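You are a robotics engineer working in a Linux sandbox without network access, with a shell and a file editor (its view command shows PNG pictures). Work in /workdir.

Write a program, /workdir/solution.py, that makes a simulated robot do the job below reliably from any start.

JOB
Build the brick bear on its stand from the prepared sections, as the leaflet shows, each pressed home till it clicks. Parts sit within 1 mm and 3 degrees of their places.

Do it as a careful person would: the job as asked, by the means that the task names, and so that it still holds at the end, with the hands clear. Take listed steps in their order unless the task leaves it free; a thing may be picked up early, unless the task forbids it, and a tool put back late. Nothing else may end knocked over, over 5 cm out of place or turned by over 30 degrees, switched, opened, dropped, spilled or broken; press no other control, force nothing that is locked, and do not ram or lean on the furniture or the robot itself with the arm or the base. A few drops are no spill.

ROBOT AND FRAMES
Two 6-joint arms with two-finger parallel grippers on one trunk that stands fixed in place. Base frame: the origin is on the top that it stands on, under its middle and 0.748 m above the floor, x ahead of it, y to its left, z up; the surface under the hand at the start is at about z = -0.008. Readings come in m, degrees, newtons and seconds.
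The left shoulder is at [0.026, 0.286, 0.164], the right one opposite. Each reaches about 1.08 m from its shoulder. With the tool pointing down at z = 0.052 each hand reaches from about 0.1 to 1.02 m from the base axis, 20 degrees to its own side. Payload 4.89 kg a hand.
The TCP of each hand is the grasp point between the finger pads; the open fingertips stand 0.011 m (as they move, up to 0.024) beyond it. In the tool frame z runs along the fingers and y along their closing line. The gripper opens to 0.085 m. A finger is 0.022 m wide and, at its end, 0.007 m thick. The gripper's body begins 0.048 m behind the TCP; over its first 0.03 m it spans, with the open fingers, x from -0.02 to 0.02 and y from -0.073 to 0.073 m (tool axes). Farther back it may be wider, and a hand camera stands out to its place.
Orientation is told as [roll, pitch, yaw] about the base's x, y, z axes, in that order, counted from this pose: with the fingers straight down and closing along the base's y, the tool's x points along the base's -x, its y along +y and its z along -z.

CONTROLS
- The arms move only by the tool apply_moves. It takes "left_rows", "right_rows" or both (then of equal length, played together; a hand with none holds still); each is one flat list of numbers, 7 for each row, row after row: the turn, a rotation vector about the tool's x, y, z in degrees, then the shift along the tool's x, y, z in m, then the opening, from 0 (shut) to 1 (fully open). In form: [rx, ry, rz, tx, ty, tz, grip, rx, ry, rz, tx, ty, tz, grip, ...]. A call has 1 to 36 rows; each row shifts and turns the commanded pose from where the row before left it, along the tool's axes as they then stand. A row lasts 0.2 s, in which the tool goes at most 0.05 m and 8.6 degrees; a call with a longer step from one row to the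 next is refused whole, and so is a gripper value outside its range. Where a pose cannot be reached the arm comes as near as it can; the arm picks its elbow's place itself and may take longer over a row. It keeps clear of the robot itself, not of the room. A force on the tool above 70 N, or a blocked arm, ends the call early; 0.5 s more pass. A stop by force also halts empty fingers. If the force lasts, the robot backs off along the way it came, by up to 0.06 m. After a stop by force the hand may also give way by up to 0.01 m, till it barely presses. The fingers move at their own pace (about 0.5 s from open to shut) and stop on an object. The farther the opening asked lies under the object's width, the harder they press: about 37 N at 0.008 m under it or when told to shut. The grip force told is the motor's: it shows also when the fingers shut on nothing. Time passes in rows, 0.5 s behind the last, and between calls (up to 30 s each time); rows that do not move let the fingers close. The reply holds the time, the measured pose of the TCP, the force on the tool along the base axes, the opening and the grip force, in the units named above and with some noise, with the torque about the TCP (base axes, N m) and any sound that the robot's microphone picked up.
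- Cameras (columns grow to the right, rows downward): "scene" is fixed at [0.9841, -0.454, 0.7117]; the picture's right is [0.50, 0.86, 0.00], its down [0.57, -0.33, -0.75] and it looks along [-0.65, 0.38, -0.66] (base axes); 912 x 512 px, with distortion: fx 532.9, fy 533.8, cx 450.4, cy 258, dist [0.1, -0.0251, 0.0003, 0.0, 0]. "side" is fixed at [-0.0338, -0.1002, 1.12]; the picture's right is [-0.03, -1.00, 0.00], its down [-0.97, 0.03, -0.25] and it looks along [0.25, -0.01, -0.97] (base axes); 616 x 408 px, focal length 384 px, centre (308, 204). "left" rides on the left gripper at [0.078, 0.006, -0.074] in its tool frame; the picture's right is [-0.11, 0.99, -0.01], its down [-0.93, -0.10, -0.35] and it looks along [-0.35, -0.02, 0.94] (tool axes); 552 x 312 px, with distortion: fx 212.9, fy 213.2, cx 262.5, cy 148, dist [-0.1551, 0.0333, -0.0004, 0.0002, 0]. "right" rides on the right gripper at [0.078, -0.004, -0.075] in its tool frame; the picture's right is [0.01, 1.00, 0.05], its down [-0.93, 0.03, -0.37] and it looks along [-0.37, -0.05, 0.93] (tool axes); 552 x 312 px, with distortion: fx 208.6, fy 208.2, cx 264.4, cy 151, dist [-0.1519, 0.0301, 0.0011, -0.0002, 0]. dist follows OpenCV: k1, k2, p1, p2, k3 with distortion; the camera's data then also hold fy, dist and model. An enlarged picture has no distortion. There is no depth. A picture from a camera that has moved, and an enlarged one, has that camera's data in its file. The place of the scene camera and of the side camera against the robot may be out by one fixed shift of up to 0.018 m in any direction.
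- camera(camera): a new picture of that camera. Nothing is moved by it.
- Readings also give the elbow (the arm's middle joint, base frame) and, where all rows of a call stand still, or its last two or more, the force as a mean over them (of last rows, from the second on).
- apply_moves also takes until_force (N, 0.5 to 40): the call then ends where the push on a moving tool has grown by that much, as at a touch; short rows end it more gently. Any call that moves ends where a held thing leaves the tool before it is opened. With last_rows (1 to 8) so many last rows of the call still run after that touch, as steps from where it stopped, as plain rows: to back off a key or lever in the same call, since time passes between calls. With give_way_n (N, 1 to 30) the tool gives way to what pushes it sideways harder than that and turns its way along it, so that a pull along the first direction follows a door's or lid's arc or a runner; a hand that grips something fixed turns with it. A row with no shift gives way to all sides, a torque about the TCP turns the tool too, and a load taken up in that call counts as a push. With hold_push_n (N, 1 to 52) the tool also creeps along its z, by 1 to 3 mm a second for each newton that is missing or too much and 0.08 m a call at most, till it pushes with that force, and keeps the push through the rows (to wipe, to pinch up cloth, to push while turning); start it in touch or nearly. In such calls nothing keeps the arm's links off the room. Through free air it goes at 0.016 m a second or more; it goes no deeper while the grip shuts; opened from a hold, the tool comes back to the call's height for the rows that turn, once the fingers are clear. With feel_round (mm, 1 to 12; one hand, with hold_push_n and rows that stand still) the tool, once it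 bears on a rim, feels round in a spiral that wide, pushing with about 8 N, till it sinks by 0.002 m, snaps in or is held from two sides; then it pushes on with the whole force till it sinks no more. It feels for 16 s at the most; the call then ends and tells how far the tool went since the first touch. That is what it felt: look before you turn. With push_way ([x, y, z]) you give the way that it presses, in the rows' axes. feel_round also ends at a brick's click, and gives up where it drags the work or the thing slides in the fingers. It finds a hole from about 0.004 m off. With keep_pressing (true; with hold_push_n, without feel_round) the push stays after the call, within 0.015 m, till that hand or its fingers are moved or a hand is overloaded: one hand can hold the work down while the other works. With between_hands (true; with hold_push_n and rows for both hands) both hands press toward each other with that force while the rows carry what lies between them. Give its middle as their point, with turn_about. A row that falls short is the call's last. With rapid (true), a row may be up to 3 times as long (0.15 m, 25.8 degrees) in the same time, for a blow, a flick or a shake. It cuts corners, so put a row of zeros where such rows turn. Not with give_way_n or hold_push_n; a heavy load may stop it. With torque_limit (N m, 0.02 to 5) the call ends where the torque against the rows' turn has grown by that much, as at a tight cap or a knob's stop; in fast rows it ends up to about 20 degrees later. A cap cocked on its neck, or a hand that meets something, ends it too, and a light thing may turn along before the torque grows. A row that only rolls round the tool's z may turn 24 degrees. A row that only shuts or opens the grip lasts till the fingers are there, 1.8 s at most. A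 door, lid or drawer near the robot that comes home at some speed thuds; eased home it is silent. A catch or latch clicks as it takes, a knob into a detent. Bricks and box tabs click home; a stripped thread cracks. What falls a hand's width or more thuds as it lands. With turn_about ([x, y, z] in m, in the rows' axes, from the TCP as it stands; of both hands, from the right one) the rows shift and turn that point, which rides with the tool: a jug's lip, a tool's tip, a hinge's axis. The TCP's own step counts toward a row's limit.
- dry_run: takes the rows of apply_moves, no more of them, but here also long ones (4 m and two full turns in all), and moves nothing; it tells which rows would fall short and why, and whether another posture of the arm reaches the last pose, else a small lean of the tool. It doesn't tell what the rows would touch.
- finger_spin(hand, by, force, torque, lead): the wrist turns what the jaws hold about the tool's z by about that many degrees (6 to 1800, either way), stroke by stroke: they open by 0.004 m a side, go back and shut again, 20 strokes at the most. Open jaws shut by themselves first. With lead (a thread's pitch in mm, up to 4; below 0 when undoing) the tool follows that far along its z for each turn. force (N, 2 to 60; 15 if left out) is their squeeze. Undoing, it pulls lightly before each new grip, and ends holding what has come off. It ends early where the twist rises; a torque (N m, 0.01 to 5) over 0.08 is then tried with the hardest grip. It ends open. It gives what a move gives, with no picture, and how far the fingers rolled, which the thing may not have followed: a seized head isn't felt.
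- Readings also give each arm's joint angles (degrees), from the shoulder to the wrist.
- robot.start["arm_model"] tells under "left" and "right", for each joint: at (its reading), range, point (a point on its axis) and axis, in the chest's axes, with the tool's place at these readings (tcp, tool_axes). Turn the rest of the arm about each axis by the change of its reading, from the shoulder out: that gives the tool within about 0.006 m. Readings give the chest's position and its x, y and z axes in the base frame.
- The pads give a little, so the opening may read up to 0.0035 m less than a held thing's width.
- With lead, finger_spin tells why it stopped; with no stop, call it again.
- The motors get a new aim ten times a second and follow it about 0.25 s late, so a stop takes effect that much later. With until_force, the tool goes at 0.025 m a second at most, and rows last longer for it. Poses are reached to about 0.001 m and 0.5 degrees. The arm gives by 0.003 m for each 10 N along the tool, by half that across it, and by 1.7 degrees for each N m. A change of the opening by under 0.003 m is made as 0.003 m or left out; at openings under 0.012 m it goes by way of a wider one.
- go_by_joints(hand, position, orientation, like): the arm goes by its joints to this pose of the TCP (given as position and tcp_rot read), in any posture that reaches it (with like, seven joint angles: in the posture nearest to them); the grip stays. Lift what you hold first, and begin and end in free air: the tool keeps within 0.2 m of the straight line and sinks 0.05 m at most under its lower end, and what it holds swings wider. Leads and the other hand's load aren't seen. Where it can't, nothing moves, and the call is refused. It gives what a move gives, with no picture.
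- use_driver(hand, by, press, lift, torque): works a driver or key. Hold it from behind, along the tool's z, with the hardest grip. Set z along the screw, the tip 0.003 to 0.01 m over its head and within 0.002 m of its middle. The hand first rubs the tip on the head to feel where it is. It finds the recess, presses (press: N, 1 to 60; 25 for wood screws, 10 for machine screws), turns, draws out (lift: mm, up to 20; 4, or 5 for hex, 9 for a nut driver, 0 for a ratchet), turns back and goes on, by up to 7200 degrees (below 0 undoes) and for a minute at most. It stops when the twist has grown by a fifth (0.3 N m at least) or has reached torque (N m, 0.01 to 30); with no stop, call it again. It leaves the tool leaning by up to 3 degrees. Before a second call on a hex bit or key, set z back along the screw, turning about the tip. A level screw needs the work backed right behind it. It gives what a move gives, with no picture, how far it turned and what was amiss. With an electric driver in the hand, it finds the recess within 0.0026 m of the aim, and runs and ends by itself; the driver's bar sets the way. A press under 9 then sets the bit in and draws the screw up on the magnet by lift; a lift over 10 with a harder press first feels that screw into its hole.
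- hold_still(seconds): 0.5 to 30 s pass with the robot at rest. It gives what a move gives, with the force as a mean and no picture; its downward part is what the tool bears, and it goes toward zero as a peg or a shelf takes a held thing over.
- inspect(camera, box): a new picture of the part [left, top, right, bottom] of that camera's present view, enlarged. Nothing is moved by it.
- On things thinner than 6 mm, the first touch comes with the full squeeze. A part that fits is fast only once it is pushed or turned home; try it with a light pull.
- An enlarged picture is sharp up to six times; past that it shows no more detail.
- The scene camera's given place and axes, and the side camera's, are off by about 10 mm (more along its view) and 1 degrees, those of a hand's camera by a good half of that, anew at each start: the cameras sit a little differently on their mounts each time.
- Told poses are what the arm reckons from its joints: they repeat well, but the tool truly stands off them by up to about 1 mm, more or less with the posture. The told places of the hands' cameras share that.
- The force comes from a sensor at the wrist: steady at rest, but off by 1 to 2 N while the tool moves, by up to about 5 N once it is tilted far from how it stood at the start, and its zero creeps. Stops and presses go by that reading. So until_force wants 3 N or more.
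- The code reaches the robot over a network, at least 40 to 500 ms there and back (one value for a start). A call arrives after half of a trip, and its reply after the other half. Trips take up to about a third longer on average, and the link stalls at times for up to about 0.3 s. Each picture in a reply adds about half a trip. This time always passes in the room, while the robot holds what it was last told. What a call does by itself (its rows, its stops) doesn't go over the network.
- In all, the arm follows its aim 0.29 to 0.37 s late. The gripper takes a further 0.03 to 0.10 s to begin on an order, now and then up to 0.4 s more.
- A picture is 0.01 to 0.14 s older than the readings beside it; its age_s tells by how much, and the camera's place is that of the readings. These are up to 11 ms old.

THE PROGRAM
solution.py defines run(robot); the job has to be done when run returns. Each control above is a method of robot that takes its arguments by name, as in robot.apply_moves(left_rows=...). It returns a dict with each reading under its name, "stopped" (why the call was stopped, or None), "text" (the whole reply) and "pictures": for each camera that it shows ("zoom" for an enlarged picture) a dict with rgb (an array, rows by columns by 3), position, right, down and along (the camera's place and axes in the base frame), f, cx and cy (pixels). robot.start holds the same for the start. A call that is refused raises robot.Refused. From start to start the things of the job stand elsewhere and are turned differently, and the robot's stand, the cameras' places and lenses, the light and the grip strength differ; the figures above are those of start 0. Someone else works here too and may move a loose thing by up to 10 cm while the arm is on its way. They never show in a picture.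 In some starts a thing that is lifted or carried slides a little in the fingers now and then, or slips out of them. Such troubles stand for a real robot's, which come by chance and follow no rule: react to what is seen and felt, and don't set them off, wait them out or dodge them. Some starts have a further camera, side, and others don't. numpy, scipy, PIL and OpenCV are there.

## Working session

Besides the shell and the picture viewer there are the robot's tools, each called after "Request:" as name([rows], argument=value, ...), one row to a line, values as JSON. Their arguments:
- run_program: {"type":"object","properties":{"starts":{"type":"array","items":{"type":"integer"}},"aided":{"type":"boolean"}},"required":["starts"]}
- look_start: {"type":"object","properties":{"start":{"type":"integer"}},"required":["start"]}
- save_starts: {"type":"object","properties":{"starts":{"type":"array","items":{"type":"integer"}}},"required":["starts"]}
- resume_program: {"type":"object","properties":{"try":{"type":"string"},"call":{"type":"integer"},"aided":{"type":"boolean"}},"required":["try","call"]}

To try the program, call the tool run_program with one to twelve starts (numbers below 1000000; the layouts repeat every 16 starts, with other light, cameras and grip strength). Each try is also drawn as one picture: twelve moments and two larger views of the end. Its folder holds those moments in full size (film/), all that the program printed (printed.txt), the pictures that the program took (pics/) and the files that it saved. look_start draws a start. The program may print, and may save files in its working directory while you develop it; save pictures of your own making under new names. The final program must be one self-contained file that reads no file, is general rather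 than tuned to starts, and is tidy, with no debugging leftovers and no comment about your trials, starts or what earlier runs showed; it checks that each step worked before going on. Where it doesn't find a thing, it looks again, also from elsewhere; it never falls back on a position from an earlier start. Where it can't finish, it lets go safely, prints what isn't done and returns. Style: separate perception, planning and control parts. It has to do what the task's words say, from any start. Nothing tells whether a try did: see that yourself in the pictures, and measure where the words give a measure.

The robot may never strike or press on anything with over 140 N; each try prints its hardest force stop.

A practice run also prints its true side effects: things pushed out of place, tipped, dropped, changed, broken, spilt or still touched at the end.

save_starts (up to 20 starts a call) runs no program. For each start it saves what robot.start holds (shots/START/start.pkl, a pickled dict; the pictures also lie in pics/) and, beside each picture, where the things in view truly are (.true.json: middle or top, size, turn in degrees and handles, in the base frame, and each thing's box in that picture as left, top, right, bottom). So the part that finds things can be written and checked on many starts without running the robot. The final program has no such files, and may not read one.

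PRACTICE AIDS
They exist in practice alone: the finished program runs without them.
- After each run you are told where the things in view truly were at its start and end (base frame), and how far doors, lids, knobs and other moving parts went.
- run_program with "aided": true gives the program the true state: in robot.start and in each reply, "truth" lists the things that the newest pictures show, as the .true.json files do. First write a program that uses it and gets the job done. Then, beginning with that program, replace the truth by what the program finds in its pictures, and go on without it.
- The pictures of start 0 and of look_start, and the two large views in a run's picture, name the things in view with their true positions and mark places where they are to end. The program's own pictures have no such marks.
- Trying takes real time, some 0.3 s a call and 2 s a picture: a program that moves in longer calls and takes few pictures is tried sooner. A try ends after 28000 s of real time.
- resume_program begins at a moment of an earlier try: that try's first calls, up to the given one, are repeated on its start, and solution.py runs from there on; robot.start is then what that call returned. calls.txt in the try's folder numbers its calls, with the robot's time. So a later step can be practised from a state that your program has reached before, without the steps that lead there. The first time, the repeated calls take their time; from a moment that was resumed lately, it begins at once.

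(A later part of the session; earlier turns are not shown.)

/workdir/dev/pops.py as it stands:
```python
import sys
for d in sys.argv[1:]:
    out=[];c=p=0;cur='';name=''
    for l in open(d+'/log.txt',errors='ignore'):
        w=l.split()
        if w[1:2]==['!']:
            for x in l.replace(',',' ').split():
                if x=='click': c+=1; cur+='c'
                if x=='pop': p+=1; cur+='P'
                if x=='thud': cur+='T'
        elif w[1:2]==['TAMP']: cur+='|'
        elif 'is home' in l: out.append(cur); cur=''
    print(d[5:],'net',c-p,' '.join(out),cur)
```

Request:
run_program(starts=[1004,2013,3006,4015,5011,6008,7001,8011,9012,10000,20013,30003])

```text
start 1004: the program ran to its end; ended at 1539 s after 972 calls; force stops 0; side effects: none; picture: runs/039_start1004/film.png
truly, at the start (base frame, m): weighted stand middle [0.293, 0.008, 0.008], turned 98.0 degrees; brick bear boot middle [0.192, -0.254, 0.013], turned -41.0 degrees; brick bear boot middle [0.365, -0.163, 0.013], turned -14.0 degrees; brick bear leg middle [0.357, 0.356, 0.01], turned 33.0 degrees; brick bear leg middle [0.218, 0.352, 0.01], turned 25.0 degrees; brick bear hip piece middle [0.412, 0.022, 0.01], turned -44.0 degrees; brick bear chest piece middle [0.276, -0.148, 0.013], turned 125.0 degrees; brick bear scarf middle [0.467, 0.184, 0.007], turned -54.0 degrees; brick bear arm middle [0.515, 0.335, 0.019], turned 164.0 degrees; brick bear arm middle [0.127, 0.053, 0.019], turned -136.0 degrees; brick bear head middle [0.325, 0.285, 0.023], turned -7.0 degrees; brick bear ear middle [0.289, 0.15, 0.009], turned 114.0 degrees; brick bear ear middle [0.413, -0.3, 0.009], turned 121.0 degrees; brick bear hat middle [0.123, 0.25, 0.012],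 turned -149.0 degrees; leaflet middle [0.638, 0.054, 0.14], turned -93.0 degrees
truly, at the end (base frame, m): weighted stand middle [0.293, 0.008, 0.008], turned 98.0 degrees; brick bear boot middle [0.297, 0.033, 0.029], turned 98.0 degrees; brick bear boot middle [0.304, -0.014, 0.029], turned 98.0 degrees; brick bear leg middle [0.289, 0.032, 0.051], turned -82.0 degrees; brick bear leg middle [0.296, -0.015, 0.051], turned -82.0 degrees; brick bear hip piece middle [0.293, 0.008, 0.071], turned 98.0 degrees; brick bear chest piece middle [0.293, 0.008, 0.093], turned 98.0 degrees; brick bear scarf middle [0.297, 0.009, 0.112], turned 98.0 degrees; brick bear arm middle [0.299, -0.031, 0.124], turned -82.0 degrees; brick bear arm middle [0.287, 0.048, 0.124], turned 99.0 degrees; brick bear head middle [0.297, 0.009, 0.141], turned 98.0 degrees; brick bear ear middle [0.297, -0.019, 0.172], turned -82.0 degrees; brick bear ear middle [0.289, 0.036, 0.172], turned -82.0 degrees; brick bear hat middle [0.293, 0.009, 0.175], turned 98.0 degrees
Setback: the arm slid in the fingers.
Setback: the right arm was stopped: stopped in row 5 (right hand): the held thing left the
The bear is built.

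start 2013: the program ran to its end; ended at 1483 s after 935 calls; force stops 0; side effects: none; picture: runs/039_start2013/film.png
truly, at the start (base frame, m): weighted stand middle [0.388, -0.263, 0.006], turned -163.0 degrees; brick bear boot middle [0.242, 0.037, 0.011], turned -98.0 degrees; brick bear boot middle [0.395, 0.177, 0.011], turned 37.0 degrees; brick bear leg middle [0.037, -0.251, 0.008], turned 26.0 degrees; brick bear leg middle [0.226, -0.146, 0.008], turned -25.0 degrees; brick bear hip piece middle [0.393, 0.263, 0.008], turned -94.0 degrees; brick bear chest piece middle [0.398, -0.058, 0.011], turned 121.0 degrees; brick bear scarf middle [0.318, 0.01, 0.005], turned 125.0 degrees; brick bear arm middle [0.253, -0.396, 0.017], turned 77.0 degrees; brick bear arm middle [0.21, -0.043, 0.017], turned 120.0 degrees; brick bear head middle [0.039, 0.129, 0.021], turned 28.0 degrees; brick bear ear middle [0.152, 0.152, 0.007], turned 9.0 degrees; brick bear ear middle [0.291, 0.31, 0.007], turned 108.0 degrees; brick bear hat middle [0.215, 0.219, 0.01], turned 2.0 degrees; leaflet middle [0.569, 0.088, 0.121], turned -84.0 degrees
truly, at the end (base frame, m): weighted stand middle [0.387, -0.263, 0.006], turned -164.0 degrees; brick bear boot middle [0.408, -0.249, 0.027], turned -164.0 degrees; brick bear boot middle [0.362, -0.262, 0.027], turned -164.0 degrees; brick bear leg middle [0.41, -0.257, 0.049], turned -74.0 degrees; brick bear leg middle [0.364, -0.27, 0.049], turned -74.0 degrees; brick bear hip piece middle [0.387, -0.263, 0.069], turned -164.0 degrees; brick bear chest piece middle [0.387, -0.264, 0.091], turned -164.0 degrees; brick bear scarf middle [0.386, -0.26, 0.11], turned -164.0 degrees; brick bear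 arm middle [0.425, -0.252, 0.122], turned 16.0 degrees; brick bear arm middle [0.349, -0.275, 0.122], turned -164.0 degrees; brick bear head middle [0.386, -0.26, 0.139], turned -164.0 degrees; brick bear ear middle [0.414, -0.256, 0.17], turned 16.0 degrees; brick bear ear middle [0.36, -0.272, 0.17], turned 16.0 degrees; brick bear hat middle [0.387, -0.264, 0.173], turned -74.0 degrees
The bear is built.

start 3006: the program ran to its end; ended at 1515 s after 929 calls; force stops 0; side effects: none; picture: runs/039_start3006/film.png
truly, at the start (base frame, m): weighted stand middle [0.22, 0.115, -0.001], turned -57.0 degrees; brick bear boot middle [0.267, -0.166, 0.004], turned -54.0 degrees; brick bear boot middle [0.382, -0.014, 0.004], turned -91.0 degrees; brick bear leg middle [0.436, 0.184, 0.001], turned 37.0 degrees; brick bear leg middle [0.33, 0.17, 0.001], turned 169.0 degrees; brick bear hip piece middle [0.49, 0.456, 0.001], turned 64.0 degrees; brick bear chest piece middle [0.167, -0.057, 0.004], turned -62.0 degrees; brick bear scarf middle [0.453, -0.145, -0.002], turned -6.0 degrees; brick bear arm middle [0.345, 0.447, 0.01], turned 5.0 degrees; brick bear arm middle [0.358, -0.157, 0.01], turned -12.0 degrees; brick bear head middle [0.197, 0.309, 0.014], turned 125.0 degrees; brick bear ear middle [0.353, 0.299, 0.0], turned 13.0 degrees; brick bear ear middle [0.377, 0.053, 0.0], turned -144.0 degrees; brick bear hat middle [0.43, 0.319, 0.003], turned -104.0 degrees; leaflet middle [0.63, 0.09, 0.132], turned -93.0 degrees
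truly, at the end (base frame, m): weighted stand middle [0.22, 0.114, -0.001], turned -57.0 degrees; brick bear boot middle [0.226, 0.09, 0.02], turned -57.0 degrees; brick bear boot middle [0.2, 0.13, 0.02], turned -57.0 degrees; brick bear leg middle [0.233, 0.094, 0.042], turned 123.0 degrees; brick bear leg middle [0.207, 0.135, 0.043], turned -147.0 degrees; brick bear hip piece middle [0.22, 0.115, 0.062], turned -57.0 degrees; brick bear chest piece middle [0.22, 0.115, 0.084], turned -57.0 degrees; brick bear scarf middle [0.217, 0.112, 0.103], turned -57.0 degrees; brick bear arm middle [0.242, 0.081, 0.115], turned -57.0 degrees; brick bear arm middle [0.199, 0.148, 0.115], turned 123.0 degrees; brick bear head middle [0.217, 0.112, 0.132], turned -57.0 degrees; brick bear ear middle [0.236, 0.091, 0.163], turned -57.0 degrees; brick bear ear middle [0.205, 0.138, 0.163], turned 123.0 degrees; brick bear hat middle [0.221, 0.115, 0.166], turned -147.0 degrees
The bear is built.

start 4015: the program ran to its end; ended at 1719 s after 1068 calls; force stops 0; side effects: none; picture: runs/039_start4015/film.png
truly, at the start (base frame, m): weighted stand middle [0.315, -0.236, 0.008], turned 89.0 degrees; brick bear boot middle [0.386, 0.27, 0.013], turned 13.0 degrees; brick bear boot middle [0.3, -0.073, 0.013], turned 164.0 degrees; brick bear leg middle [0.32, 0.109, 0.01], turned -71.0 degrees; brick bear leg middle [0.268, 0.018, 0.01], turned 153.0 degrees; brick bear hip piece middle [0.183, 0.049, 0.01], turned -75.0 degrees; brick bear chest piece middle [0.458, 0.135, 0.013], turned -22.0 degrees; brick bear scarf middle [0.234, -0.444, 0.006], turned 28.0 degrees; brick bear arm middle [0.232, 0.3, 0.018], turned -19.0 degrees; brick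 bear arm middle [0.31, 0.35, 0.018], turned 68.0 degrees; brick bear head middle [0.398, -0.023, 0.022], turned -48.0 degrees; brick bear ear middle [0.127, -0.243, 0.009], turned 65.0 degrees; brick bear ear middle [0.169, -0.209, 0.009], turned -141.0 degrees; brick bear hat middle [0.444, -0.216, 0.012], turned -19.0 degrees; leaflet middle [0.598, -0.124, 0.128], turned -90.0 degrees
truly, at the end (base frame, m): weighted stand middle [0.315, -0.236, 0.008], turned 89.0 degrees; brick bear boot middle [0.324, -0.212, 0.029], turned 89.0 degrees; brick bear boot middle [0.323, -0.26, 0.029], turned 89.0 degrees; brick bear leg middle [0.316, -0.212, 0.051], turned 89.0 degrees; brick bear leg middle [0.315, -0.26, 0.051], turned -91.0 degrees; brick bear hip piece middle [0.315, -0.236, 0.07], turned 89.0 degrees; brick bear chest piece middle [0.315, -0.236, 0.093], turned 89.0 degrees; brick bear scarf middle [0.319, -0.236, 0.112], turned 89.0 degrees; brick bear arm middle [0.315, -0.276, 0.124], turned -90.0 degrees; brick bear arm middle [0.316, -0.196, 0.124], turned 90.0 degrees; brick bear head middle [0.319, -0.236, 0.141], turned 89.0 degrees; brick bear ear middle [0.316, -0.208, 0.172], turned -91.0 degrees; brick bear ear middle [0.315, -0.264, 0.172], turned -91.0 degrees; brick bear hat middle [0.315, -0.236, 0.175], turned -1.0 degrees
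The bear is built.

start 5011: the program ran to its end; ended at 1463 s after 726 calls; force stops 0; side effects: none; picture: runs/039_start5011/film.png
truly, at the start (base frame, m): weighted stand middle [0.191, -0.125, 0.0], turned 169.0 degrees; brick bear boot middle [0.172, -0.21, 0.004], turned 83.0 degrees; brick bear boot middle [0.392, -0.057, 0.004], turned 53.0 degrees; brick bear leg middle [0.386, -0.204, 0.001], turned 23.0 degrees; brick bear leg middle [0.277, 0.052, 0.001], turned 12.0 degrees; brick bear hip piece middle [0.182, -0.393, 0.001], turned -173.0 degrees; brick bear chest piece middle [0.25, 0.34, 0.004], turned -100.0 degrees; brick bear scarf middle [0.436, 0.284, -0.002], turned 6.0 degrees; brick bear arm middle [0.435, -0.018, 0.01], turned 91.0 degrees; brick bear arm middle [0.369, 0.01, 0.01], turned 7.0 degrees; brick bear head middle [0.468, 0.162, 0.014], turned -71.0 degrees; brick bear ear middle [0.143, -0.3, 0.0], turned -156.0 degrees; brick bear ear middle [0.329, -0.113, 0.0], turned 111.0 degrees; brick bear hat middle [0.214, 0.034, 0.004], turned -64.0 degrees; leaflet middle [0.64, -0.125, 0.119], turned -91.0 degrees
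truly, at the end (base frame, m): weighted stand middle [0.191, -0.125, 0.0], turned 169.0 degrees; brick bear boot middle [0.169, -0.112, 0.02], turned 169.0 degrees; brick bear boot middle [0.216, -0.122, 0.02], turned 169.0 degrees; brick bear leg middle [0.215, -0.13, 0.043], turned 79.0 degrees; brick bear leg middle [0.168, -0.12, 0.043], turned 79.0 degrees; brick bear hip piece middle [0.191, -0.125, 0.062], turned 169.0 degrees; brick bear chest piece middle [0.191, -0.125, 0.085], turned 169.0 degrees; brick bear scarf middle [0.436, 0.284, -0.002], turned 6.0 degrees; brick bear arm middle [0.435, -0.018, 0.01], turned 91.0 degrees; brick bear arm middle [0.369, 0.01, 0.01], turned 7.0 degrees; brick bear head middle [0.468, 0.162, 0.014], turned -71.0 degrees; brick bear ear middle [0.193, -0.263, 0.0], turned -157.0 degrees; brick bear ear middle [0.329, -0.113, 0.0], turned 111.0 degrees; brick bear hat middle [0.214, 0.034, 0.004], turned -64.0 degrees
Setback: the fingers did not close well on the ear.
Setback: the ear is not where it was.
Setback: no hand can take the scarf to its seat.
Giving up: there were too many setbacks in a row.
Not done: scarf, first arm, second arm, head, first ear, second ear, hat.

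start 6008: the program ran to its end; ended at 1459 s after 937 calls; force stops 0; side effects: none; picture: runs/039_start6008/film.png
truly, at the start (base frame, m): weighted stand middle [0.183, -0.139, 0.0], turned 130.0 degrees; brick bear boot middle [0.525, 0.272, 0.005], turned 91.0 degrees; brick bear boot middle [0.342, -0.198, 0.005], turned 27.0 degrees; brick bear leg middle [0.298, 0.232, 0.002], turned 3.0 degrees; brick bear leg middle [0.378, 0.058, 0.002], turned 39.0 degrees; brick bear hip piece middle [0.485, -0.214, 0.002], turned -80.0 degrees; brick bear chest piece middle [0.264, 0.053, 0.005], turned -158.0 degrees; brick bear scarf middle [0.113, -0.289, -0.002], turned -57.0 degrees; brick bear arm middle [0.299, -0.139, 0.01], turned 20.0 degrees; brick bear arm middle [0.17, -0.023, 0.01], turned -34.0 degrees; brick bear head middle [0.357, 0.15, 0.014], turned 95.0 degrees; brick bear ear middle [0.323, -0.361, 0.001], turned 65.0 degrees; brick bear ear middle [0.377, -0.136, 0.001], turned 67.0 degrees; brick bear hat middle [0.458, -0.329, 0.004], turned 146.0 degrees; leaflet middle [0.678, -0.116, 0.131], turned -89.0 degrees
truly, at the end (base frame, m): weighted stand middle [0.183, -0.138, 0.0], turned 130.0 degrees; brick bear boot middle [0.204, -0.151, 0.021], turned 130.0 degrees; brick bear boot middle [0.173, -0.115, 0.021], turned 130.0 degrees; brick bear leg middle [0.167, -0.12, 0.043], turned -50.0 degrees; brick bear leg middle [0.198, -0.156, 0.043], turned 40.0 degrees; brick bear hip piece middle [0.183, -0.138, 0.063], turned 130.0 degrees; brick bear chest piece middle [0.183, -0.138, 0.085], turned 130.0 degrees; brick bear scarf middle [0.186, -0.135, 0.104], turned 130.0 degrees; brick bear arm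 middle [0.157, -0.107, 0.116], turned 130.0 degrees; brick bear arm middle [0.209, -0.168, 0.116], turned -50.0 degrees; brick bear head middle [0.186, -0.135, 0.133], turned 130.0 degrees; brick bear ear middle [0.201, -0.159, 0.164], turned -50.0 degrees; brick bear ear middle [0.165, -0.116, 0.164], turned 130.0 degrees; brick bear hat middle [0.183, -0.138, 0.167], turned 40.0 degrees
Setback: the scarf slid in the fingers.
Setback: the head slid in the fingers.
The bear is built.

start 7001: the program ran to its end; ended at 1463 s after 911 calls; force stops 0; side effects: none; picture: runs/039_start7001/film.png
truly, at the start (base frame, m): weighted stand middle [0.163, 0.121, 0.003], turned 76.0 degrees; brick bear boot middle [0.208, -0.027, 0.008], turned 53.0 degrees; brick bear boot middle [0.332, 0.277, 0.008], turned 4.0 degrees; brick bear leg middle [0.366, 0.151, 0.004], turned 10.0 degrees; brick bear leg middle [0.414, -0.044, 0.004], turned 23.0 degrees; brick bear hip piece middle [0.423, 0.362, 0.004], turned 74.0 degrees; brick bear chest piece middle [0.442, 0.076, 0.008], turned -92.0 degrees; brick bear scarf middle [0.215, -0.202, 0.001], turned 106.0 degrees; brick bear arm middle [0.38, 0.292, 0.013], turned -119.0 degrees; brick bear arm middle [0.152, 0.29, 0.013], turned -92.0 degrees; brick bear head middle [0.298, 0.058, 0.017], turned 173.0 degrees; brick bear ear middle [0.297, 0.141, 0.004], turned -95.0 degrees; brick bear ear middle [0.321, -0.247, 0.004], turned -86.0 degrees; brick bear hat middle [0.213, 0.34, 0.007], turned -161.0 degrees; leaflet middle [0.66, 0.03, 0.13], turned -94.0 degrees
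truly, at the end (base frame, m): weighted stand middle [0.163, 0.121, 0.003], turned 76.0 degrees; brick bear boot middle [0.165, 0.096, 0.024], turned 76.0 degrees; brick bear boot middle [0.177, 0.143, 0.024], turned 76.0 degrees; brick bear leg middle [0.169, 0.145, 0.046], turned 76.0 degrees; brick bear leg middle [0.158, 0.098, 0.046], turned 76.0 degrees; brick bear hip piece middle [0.163, 0.121, 0.065], turned 76.0 degrees; brick bear chest piece middle [0.163, 0.121, 0.088], turned 76.0 degrees; brick bear scarf middle [0.167, 0.12, 0.107], turned 76.0 degrees; brick bear arm middle [0.154, 0.082, 0.119], turned -104.0 degrees; brick bear arm middle [0.173, 0.16, 0.119], turned 76.0 degrees; brick bear head middle [0.167, 0.12, 0.136], turned 76.0 degrees; brick bear ear middle [0.157, 0.094, 0.167], turned -104.0 degrees; brick bear ear middle [0.17, 0.149, 0.167], turned 76.0 degrees; brick bear hat middle [0.163, 0.121, 0.17], turned -104.0 degrees
The bear is built.

start 8011: the program ran to its end; ended at 1590 s after 1045 calls; force stops 0; side effects: none; picture: runs/039_start8011/film.png
truly, at the start (base frame, m): weighted stand middle [0.123, 0.241, 0.005], turned 162.0 degrees; brick bear boot middle [0.331, 0.077, 0.01], turned 33.0 degrees; brick bear boot middle [0.394, -0.325, 0.01], turned 31.0 degrees; brick bear leg middle [0.231, -0.011, 0.007], turned -119.0 degrees; brick bear leg middle [0.383, -0.2, 0.007], turned 101.0 degrees; brick bear hip piece middle [0.431, -0.042, 0.007], turned 79.0 degrees; brick bear chest piece middle [0.439, 0.232, 0.01], turned 2.0 degrees; brick bear scarf middle [0.3, -0.104, 0.004], turned 56.0 degrees; brick bear arm middle [0.307, -0.018, 0.016], turned 158.0 degrees; brick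 bear arm middle [0.244, 0.38, 0.016], turned -13.0 degrees; brick bear head middle [0.288, 0.176, 0.02], turned -14.0 degrees; brick bear ear middle [0.382, 0.307, 0.006], turned 3.0 degrees; brick bear ear middle [0.13, 0.109, 0.006], turned -163.0 degrees; brick bear hat middle [0.223, -0.132, 0.009], turned -89.0 degrees; leaflet middle [0.618, 0.067, 0.129], turned -86.0 degrees
truly, at the end (base frame, m): weighted stand middle [0.123, 0.241, 0.005], turned 162.0 degrees; brick bear boot middle [0.149, 0.242, 0.026], turned 162.0 degrees; brick bear boot middle [0.103, 0.256, 0.026], turned 162.0 degrees; brick bear leg middle [0.146, 0.234, 0.049], turned 162.0 degrees; brick bear leg middle [0.1, 0.248, 0.049], turned 72.0 degrees; brick bear hip piece middle [0.123, 0.241, 0.068], turned 162.0 degrees; brick bear chest piece middle [0.123, 0.241, 0.09], turned 162.0 degrees; brick bear scarf middle [0.124, 0.245, 0.109], turned 162.0 degrees; brick bear arm middle [0.085, 0.253, 0.121], turned 162.0 degrees; brick bear arm middle [0.161, 0.229, 0.121], turned -18.0 degrees; brick bear head middle [0.124, 0.245, 0.138], turned 162.0 degrees; brick bear ear middle [0.096, 0.249, 0.169], turned 163.0 degrees; brick bear ear middle [0.15, 0.232, 0.169], turned 162.0 degrees; brick bear hat middle [0.123, 0.241, 0.173], turned -108.0 degrees
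Setback: the boot slid in the fingers.
Setback: the right arm was stopped: stopped in row 8 (right hand): the held thing left the
Setback: the scarf slid in the fingers.
Setback: the right arm was stopped: stopped in row 5 (right hand): the held thing left the
The bear is built.

start 9012: the program ran to its end; ended at 1563 s after 970 calls; force stops 0; side effects: none; picture: runs/039_start9012/film.png
truly, at the start (base frame, m): weighted stand middle [0.398, -0.3, 0.0], turned -174.0 degrees; brick bear boot middle [0.377, 0.142, 0.005], turned -12.0 degrees; brick bear boot middle [0.164, -0.043, 0.005], turned -134.0 degrees; brick bear leg middle [0.21, -0.223, 0.001], turned 79.0 degrees; brick bear leg middle [0.213, -0.084, 0.001], turned -163.0 degrees; brick bear hip piece middle [0.292, -0.104, 0.001], turned -40.0 degrees; brick bear chest piece middle [0.354, 0.019, 0.005], turned 14.0 degrees; brick bear scarf middle [0.277, -0.414, -0.002], turned 19.0 degrees; brick bear arm middle [0.243, 0.027, 0.01], turned 76.0 degrees; brick bear arm middle [0.405, 0.252, 0.01], turned -115.0 degrees; brick bear head middle [0.252, 0.192, 0.014], turned -26.0 degrees; brick bear ear middle [0.124, 0.292, 0.001], turned -168.0 degrees; brick bear ear middle [0.285, 0.349, 0.001], turned 54.0 degrees; brick bear hat middle [0.485, -0.025, 0.004], turned 66.0 degrees; leaflet middle [0.623, -0.036, 0.129], turned -89.0 degrees
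truly, at the end (base frame, m): weighted stand middle [0.398, -0.3, 0.0], turned -174.0 degrees; brick bear boot middle [0.374, -0.295, 0.021], turned -174.0 degrees; brick bear boot middle [0.421, -0.29, 0.021], turned -174.0 degrees; brick bear leg middle [0.422, -0.298, 0.043], turned 6.0 degrees; brick bear leg middle [0.374, -0.303, 0.043], turned -174.0 degrees; brick bear hip piece middle [0.398, -0.3, 0.062], turned -174.0 degrees; brick bear chest piece middle [0.398, -0.3, 0.085], turned -174.0 degrees; brick bear scarf middle [0.398, -0.297, 0.104], turned -174.0 degrees; brick bear arm middle [0.438, -0.296, 0.116], turned 6.0 degrees; brick bear arm middle [0.358, -0.305, 0.116], turned -174.0 degrees; brick bear head middle [0.398, -0.297, 0.133], turned -174.0 degrees; brick bear ear middle [0.37, -0.304, 0.164], turned -174.0 degrees; brick bear ear middle [0.426, -0.298, 0.164], turned 6.0 degrees; brick bear hat middle [0.398, -0.301, 0.167], turned 96.0 degrees
Setback: the fingers did not close well on the head.
Setback: the head is not where it was.
The bear is built.

start 10000: the program ran to its end; ended at 1972 s after 1174 calls; force stops 0; side effects: none; picture: runs/039_start10000/film.png
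truly, at the start (base frame, m): weighted stand middle [0.253, -0.107, 0.001], turned -91.0 degrees; brick bear boot middle [0.292, -0.001, 0.005], turned 31.0 degrees; brick bear boot middle [0.14, 0.273, 0.005], turned -129.0 degrees; brick bear leg middle [0.099, -0.001, 0.002], turned -149.0 degrees; brick bear leg middle [0.256, -0.298, 0.002], turned -48.0 degrees; brick bear hip piece middle [0.52, -0.385, 0.002], turned 131.0 degrees; brick bear chest piece middle [0.425, 0.262, 0.005], turned -111.0 degrees; brick bear scarf middle [0.186, -0.328, -0.001], turned -162.0 degrees; brick bear arm middle [0.156, -0.191, 0.011], turned -95.0 degrees; brick bear arm middle [0.412, -0.173, 0.011], turned -149.0 degrees; brick bear head middle [0.406, 0.061, 0.015], turned -105.0 degrees; brick bear ear middle [0.244, 0.053, 0.001], turned 119.0 degrees; brick bear ear middle [0.285, -0.238, 0.001], turned -129.0 degrees; brick bear hat middle [0.072, -0.263, 0.005], turned -34.0 degrees; leaflet middle [0.574, -0.025, 0.118], turned -92.0 degrees
truly, at the end (base frame, m): weighted stand middle [0.252, -0.108, 0.001], turned -92.0 degrees; brick bear boot middle [0.245, -0.083, 0.021], turned -92.0 degrees; brick bear boot middle [0.243, -0.131, 0.021], turned -92.0 degrees; brick bear leg middle [0.251, -0.132, 0.044], turned 88.0 degrees; brick bear leg middle [0.253, -0.084, 0.044], turned 88.0 degrees; brick bear hip piece middle [0.252, -0.108, 0.063], turned -92.0 degrees; brick bear chest piece middle [0.252, -0.108, 0.085], turned -92.0 degrees; brick bear scarf middle [0.248, -0.108, 0.105], turned -92.0 degrees; brick bear arm middle [0.25, -0.148, 0.117], turned -92.0 degrees; brick bear arm middle [0.253, -0.068, 0.117], turned 89.0 degrees; brick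 bear head middle [0.248, -0.108, 0.133], turned -92.0 degrees; brick bear ear middle [0.252, -0.08, 0.165], turned 88.0 degrees; brick bear ear middle [0.251, -0.136, 0.164], turned -92.0 degrees; brick bear hat middle [0.251, -0.108, 0.168], turned -2.0 degrees
Setback: the fingers did not close well on the scarf.
The bear is built.

start 20013: the program ran to its end; ended at 1544 s after 980 calls; force stops 0; side effects: none; picture: runs/039_start20013/film.png
truly, at the start (base frame, m): weighted stand middle [0.388, -0.263, 0.006], turned -163.0 degrees; brick bear boot middle [0.242, 0.037, 0.011], turned -98.0 degrees; brick bear boot middle [0.395, 0.177, 0.011], turned 37.0 degrees; brick bear leg middle [0.037, -0.251, 0.008], turned 26.0 degrees; brick bear leg middle [0.226, -0.146, 0.008], turned -25.0 degrees; brick bear hip piece middle [0.393, 0.263, 0.008], turned -94.0 degrees; brick bear chest piece middle [0.398, -0.058, 0.011], turned 121.0 degrees; brick bear scarf middle [0.318, 0.01, 0.005], turned 125.0 degrees; brick bear arm middle [0.253, -0.396, 0.017], turned 77.0 degrees; brick bear arm middle [0.21, -0.043, 0.017], turned 120.0 degrees; brick bear head middle [0.039, 0.129, 0.021], turned 28.0 degrees; brick bear ear middle [0.152, 0.152, 0.007], turned 9.0 degrees; brick bear ear middle [0.291, 0.31, 0.007], turned 108.0 degrees; brick bear hat middle [0.215, 0.219, 0.01], turned 2.0 degrees; leaflet middle [0.569, 0.088, 0.121], turned -84.0 degrees
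truly, at the end (base frame, m): weighted stand middle [0.388, -0.264, 0.006], turned -163.0 degrees; brick bear boot middle [0.409, -0.249, 0.027], turned -163.0 degrees; brick bear boot middle [0.363, -0.263, 0.027], turned -163.0 degrees; brick bear leg middle [0.411, -0.257, 0.049], turned -73.0 degrees; brick bear leg middle [0.365, -0.271, 0.049], turned -73.0 degrees; brick bear hip piece middle [0.388, -0.264, 0.069], turned -163.0 degrees; brick bear chest piece middle [0.388, -0.263, 0.091], turned -163.0 degrees; brick bear scarf middle [0.387, -0.26, 0.11], turned -163.0 degrees; brick bear arm middle [0.349, -0.275, 0.122], turned -163.0 degrees; brick bear arm middle [0.426, -0.252, 0.122], turned 16.0 degrees; brick bear head middle [0.387, -0.259, 0.139], turned -163.0 degrees; brick bear ear middle [0.414, -0.255, 0.17], turned 16.0 degrees; brick bear ear middle [0.361, -0.271, 0.17], turned 17.0 degrees; brick bear hat middle [0.388, -0.263, 0.173], turned -73.0 degrees
Setback: the head is not where it was.
Setback: the right arm was stopped: stopped in row 14 (right hand): the held thing left th
The bear is built.

start 30003: the program ran to its end; ended at 1656 s after 1071 calls; force stops 0; side effects: none; picture: runs/039_start30003/film.png
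truly, at the start (base frame, m): weighted stand middle [0.191, -0.125, 0.0], turned 169.0 degrees; brick bear boot middle [0.172, -0.21, 0.004], turned 83.0 degrees; brick bear boot middle [0.392, -0.057, 0.004], turned 53.0 degrees; brick bear leg middle [0.386, -0.204, 0.001], turned 23.0 degrees; brick bear leg middle [0.277, 0.052, 0.001], turned 12.0 degrees; brick bear hip piece middle [0.182, -0.393, 0.001], turned -173.0 degrees; brick bear chest piece middle [0.25, 0.34, 0.004], turned -100.0 degrees; brick bear scarf middle [0.436, 0.284, -0.002], turned 6.0 degrees; brick bear arm middle [0.435, -0.018, 0.01], turned 91.0 degrees; brick bear arm middle [0.369, 0.01, 0.01], turned 7.0 degrees; brick bear head middle [0.468, 0.162, 0.014], turned -71.0 degrees; brick bear ear middle [0.143, -0.3, 0.0], turned -156.0 degrees; brick bear ear middle [0.329, -0.113, 0.0], turned 111.0 degrees; brick bear hat middle [0.214, 0.034, 0.004], turned -64.0 degrees; leaflet middle [0.64, -0.125, 0.119], turned -91.0 degrees
truly, at the end (base frame, m): weighted stand middle [0.191, -0.125, 0.0], turned 169.0 degrees; brick bear boot middle [0.169, -0.113, 0.02], turned 169.0 degrees; brick bear boot middle [0.216, -0.122, 0.021], turned 169.0 degrees; brick bear leg middle [0.168, -0.121, 0.043], turned 79.0 degrees; brick bear leg middle [0.215, -0.13, 0.043], turned 79.0 degrees; brick bear hip piece middle [0.191, -0.125, 0.062], turned 169.0 degrees; brick bear chest piece middle [0.191, -0.126, 0.085], turned 169.0 degrees; brick bear scarf middle [0.192, -0.122, 0.104], turned 169.0 degrees; brick bear arm middle [0.152, -0.118, 0.116], turned 169.0 degrees; brick bear arm middle [0.23, -0.133, 0.116], turned -11.0 degrees; brick bear head middle [0.192, -0.122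, 0.133], turned 169.0 degrees; brick bear ear middle [0.163, -0.12, 0.164], turned -11.0 degrees; brick bear ear middle [0.218, -0.131, 0.164], turned 169.0 degrees; brick bear hat middle [0.191, -0.126, 0.167], turned 79.0 degrees
Setback: the head slid in the fingers.
Setback: the left arm was stopped: stopped in row 1 (left hand): the held thing left the t
Setback: the hat slid in the fingers.
The bear is built.
```

```bash
cd /workdir; ls runs | tail -15; cat runs/039_start5011/printed.txt | cut -c1-200 | head -60; python3 dev/pops.py runs/039*
```

```text
036_start7
037_start12
038_start12
039_start10000
039_start1004
039_start20013
039_start2013
039_start30003
039_start3006
039_start4015
039_start5011
039_start6008
039_start7001
039_start8011
039_start9012
Setback: the fingers did not close well on the ear.
Setback: the ear is not where it was.
Setback: no hand can take the scarf to its seat.
Giving up: there were too many setbacks in a row.
Not done: scarf, first arm, second arm, head, first ear, second ear, hat.
039_start10000 net 13 c| c| c| c| c| c| c| c| c| c| c| c| c| 
039_start1004 net 13 c| c| c| c| c| c| c| c| c| cP|c c| c| c| 
039_start20013 net 13 c| c| c| c| c| c| c| TTc| c| c| c| c| c| 
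039_start2013 net 13 c| c| c| c| c| c| c| c| c| c| c| c| c| 
039_start30003 net 13 c| c| c| c| c| c| c| c| c| c| c| c| c| 
039_start3006 net 13 c| c| c| c| PcPcP|cc c| c| c| c| c| c| c| c| 
039_start4015 net 13 c| c| c| c| c| c| c| c| c| c| c| c| c| 
039_start5011 net 6 c| c| c| c| c| c| 
039_start6008 net 13 c| c| c| c| c| c| c| c| c| c| c| c| c| 
039_start7001 net 13 c| c| c| c| c| c| c| cP|c c| c| c| c| c| 
039_start8011 net 13 c| c| c| c| c| c| |c c| c| c| c| c| c| 
039_start9012 net 13 c| c| c| c| c| c| |c c| c| c| c| c| c| 
```

```bash
cd /workdir; wc src/*; cat dev/v.sh; cat dev/lib.py
```

```text
   143    471   4190 src/a_geom.py
   205   1330  10581 src/b_model.py
   243   1491  12445 src/c_fit.py
   338   2307  18668 src/d_find.py
   126    847   6547 src/e_arm.py
   354   2223  18533 src/f_plan.py
   255   1313  11368 src/g_hand.py
   196    935   9289 src/h_look.py
   344   1827  17275 src/i_build.py
  2204  12744 108896 total
#!/bin/bash
# v.sh run from to
awk -v a=$2 -v b=$3 '$1>=a && $1<=b' runs/$1/log.txt | grep -av "^[0-9]* \(hover\|push\|press\|slides\|find_studs\|spots\|SCAN\|park\)" | sed -E 's/the force on the tool cha/touch/; s/\.[0-9]([],)])/\1/g' | cut -c1-${W:-125} | uniq -f1
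import glob,pickle,sys,time,os
import numpy as np
from PIL import Image
np.set_printoptions(precision=2,suppress=True,linewidth=200)
for _f in sorted(glob.glob('/workdir/src/*.py')):
    exec(compile(open(_f).read(),_f,'exec'),globals())
SHAPES = [STAND, BOOT, LEG, HIP, CHEST, SCARF, ARM, HEAD, EAR, HAT]
BY={s.name:s for s in SHAPES}
def tshape(t):
    n=t['name'].replace('brick bear ','').replace('weighted ',''); return BY.get(n)
def tpose(t,flip=0):
    s=tshape(t); R=turn('z',t['yaw']+flip); p=np.array(t['centre'])-R@s.middle; p[2]=t['foot_top_z'][0]
    return frame(p,R)
def tposes(TT):
    out=[];na=0
    for t in TT:
        s=tshape(t)
        if s is None: continue
        out.append((s,tpose(t,180 if (s is ARM and na==0) else 0),t)); na+=s is ARM
    return out
def overlay(view,bodies,k=1):
    im=cv2.resize((view.rgb*255).astype(np.uint8),None,fx=k,fy=k,interpolation=cv2.INTER_CUBIC)
    for b in bodies:
        m=EdgeMatches(b,view,b.visible_edges(view),0.5*MM); a=m.agreement()
        for p,w in zip(view.project(transform(b.pose,m.points)),a):
            q=((p+.5)*k-.5)*16
            cv2.circle(im,(int(q[0]),int(q[1])),18,(0,255,255) if w>.35 else (255,0,255),-1,cv2.LINE_AA,4)
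    return im
def sheet(ims,cols,out):
    h=max(i.shape[0] for i in ims);w=max(i.shape[1] for i in ims)
    M=np.zeros((h*((len(ims)+cols-1)//cols),w*cols,3),np.uint8)
    for i,im in enumerate(ims): M[(i//cols)*h:(i//cols)*h+im.shape[0],(i%cols)*w:(i%cols)*w+im.shape[1]]=im
    Image.fromarray(M).save(out)
def pv(T): return np.concatenate([T[:3,3]*1000,to_rotvec(T[:3,:3])])
def load_rec(d):
    R=pickle.load(open(f'/workdir/runs/{d}/rec.pkl','rb'))
    return R
def rview(r):
    pic=dict(r['picture']); pic['rgb']=cv2.imdecode(pic['rgb'],1)
    m=Mount(); m.error,m.gauged=r['error'],r['gauged']
    return View(pic,m,r['screens'],r.get('tool'))
def rshapes(r): return [bear_after(r['done']) if n=='bear' else BY[n] for n in r['shapes']]
def pw(T): return np.round(T[:3,3]*1000,1).tolist(),round(float(yaw_of(T)),1),round(float(tilt_of(T)),1)
def rshow(r):
    v=rview(r); b=[]
    if r['kind']=='id' and r['result']:
        n,pose=r['result'][:2]; b=[Body(bear_after(r['done']) if n=='bear' else BY[n],pose,ON_TABLE,[v])]
    if r['kind']=='hand': b=[Body(BY[r['shape']],v.tool@r['result'],ON_TABLE,[v])]
    return overlay(v,b)
class FakeRobot:
    class Refused(Exception): pass
    def __init__(s,n): s.start=pickle.load(open(f'/workdir/shots/{n%16}/start.pkl','rb'))
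    def dry_run(s,**k): return dict(text='every row is in reach')
def load_snap(d,pat='*',i=-1):
    f=sorted(glob.glob(f'/workdir/runs/{d}/snap_{pat}.pkl'),key=lambda f:int(f.split('_')[-1][:-4]))[i]; S=pickle.load(open(f,'rb'))
    b=Builder(FakeRobot(int(d.split('start')[1]))); sc=b.scene; sc.level=S['level']; b.crew.done=S['done']
    sc.parts=[Thing(BY[n],p) for n,p in S['parts']]; sc.bear=Thing(bear_after(S['done']),S['bear'])
    if S['leaflet']: sc.leaflet=Thing(Leaflet(S['leaflet'][0][0,1,0]*2),S['leaflet'][1])
    for h,x in zip(b.crew.hands,S['hands']):
        for k in('aim','opening','parked','level'): setattr(h,k,x[k])
        h.mount.error,h.mount.gauged=x['error'],True
    return b
def why(h,pose,opening=FULL_OPENING,without=()):
    L=h.linkage.balls(pose)
    if L is None: return 'reach/roll %.0f'%h.linkage.roll(pose)
    P=transform(pose,hand_points(opening))@np.eye(3,4); out=[]
    for t in h.plan.scene.things():
        if t in without: continue
        for nm,B in(('link',L),('hand',P)):
            d=box_distance(transform(inverse(t.pose),B[:,:3])[:,None],t.shape.boxes[:,0],t.shape.boxes[:,1]).min(axis=1)-B[:,3]
            if d.min()<0.008: out.append((getattr(t.shape,'name',type(t.shape).__name__),nm,int(d.argmin()//9) if nm=='link' else np.round(hand_points(opening)[d.argmin()]*1000).tolist(),round(float(d.min()*1000))))
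    return out
def truth_builder(n):
    import json
    T={}
    for f in glob.glob(f'/workdir/shots/{n}/pics/*.true.json'):
        J=json.load(open(f)); J=J if isinstance(J,list) else J.get('things',J)
        for t in J: T[(t['name'],tuple(t['centre']))]=t
    b=Builder(FakeRobot(n)); sc=b.scene
    for s,p,t in tposes(list(T.values())):
        if s is STAND: sc.bear=Thing(bear_after(0),p); sc.level=p[2,3]
        else: sc.parts.append(Thing(s,p))
    t=[t for t in T.values() if 'leaflet' in t['name']][0]; w,d,h=t['size']
    sc.leaflet=Thing(Leaflet(w),frame((*t['centre'][:2],t['foot_top_z'][0]),turn('z',t['yaw']+90))@frame((-d/2,0,0)))
    for h in b.crew.hands: h.aim=h.linkage.pose(h.linkage.around_base(0.3,135*h.linkage.outward,PARK_HEIGHT),0); h.parked=True
    return b
def pview(d,n,error):
    import json
    J=json.load(open(f'/workdir/runs/{d}/pics/{n}_zoom.json')); J['rgb']=np.array(Image.open(f'/workdir/runs/{d}/pics/{n}_zoom.png').convert('RGB'))
    m=Mount(); m.error,m.gauged=error,True
    return View(J,m)
```

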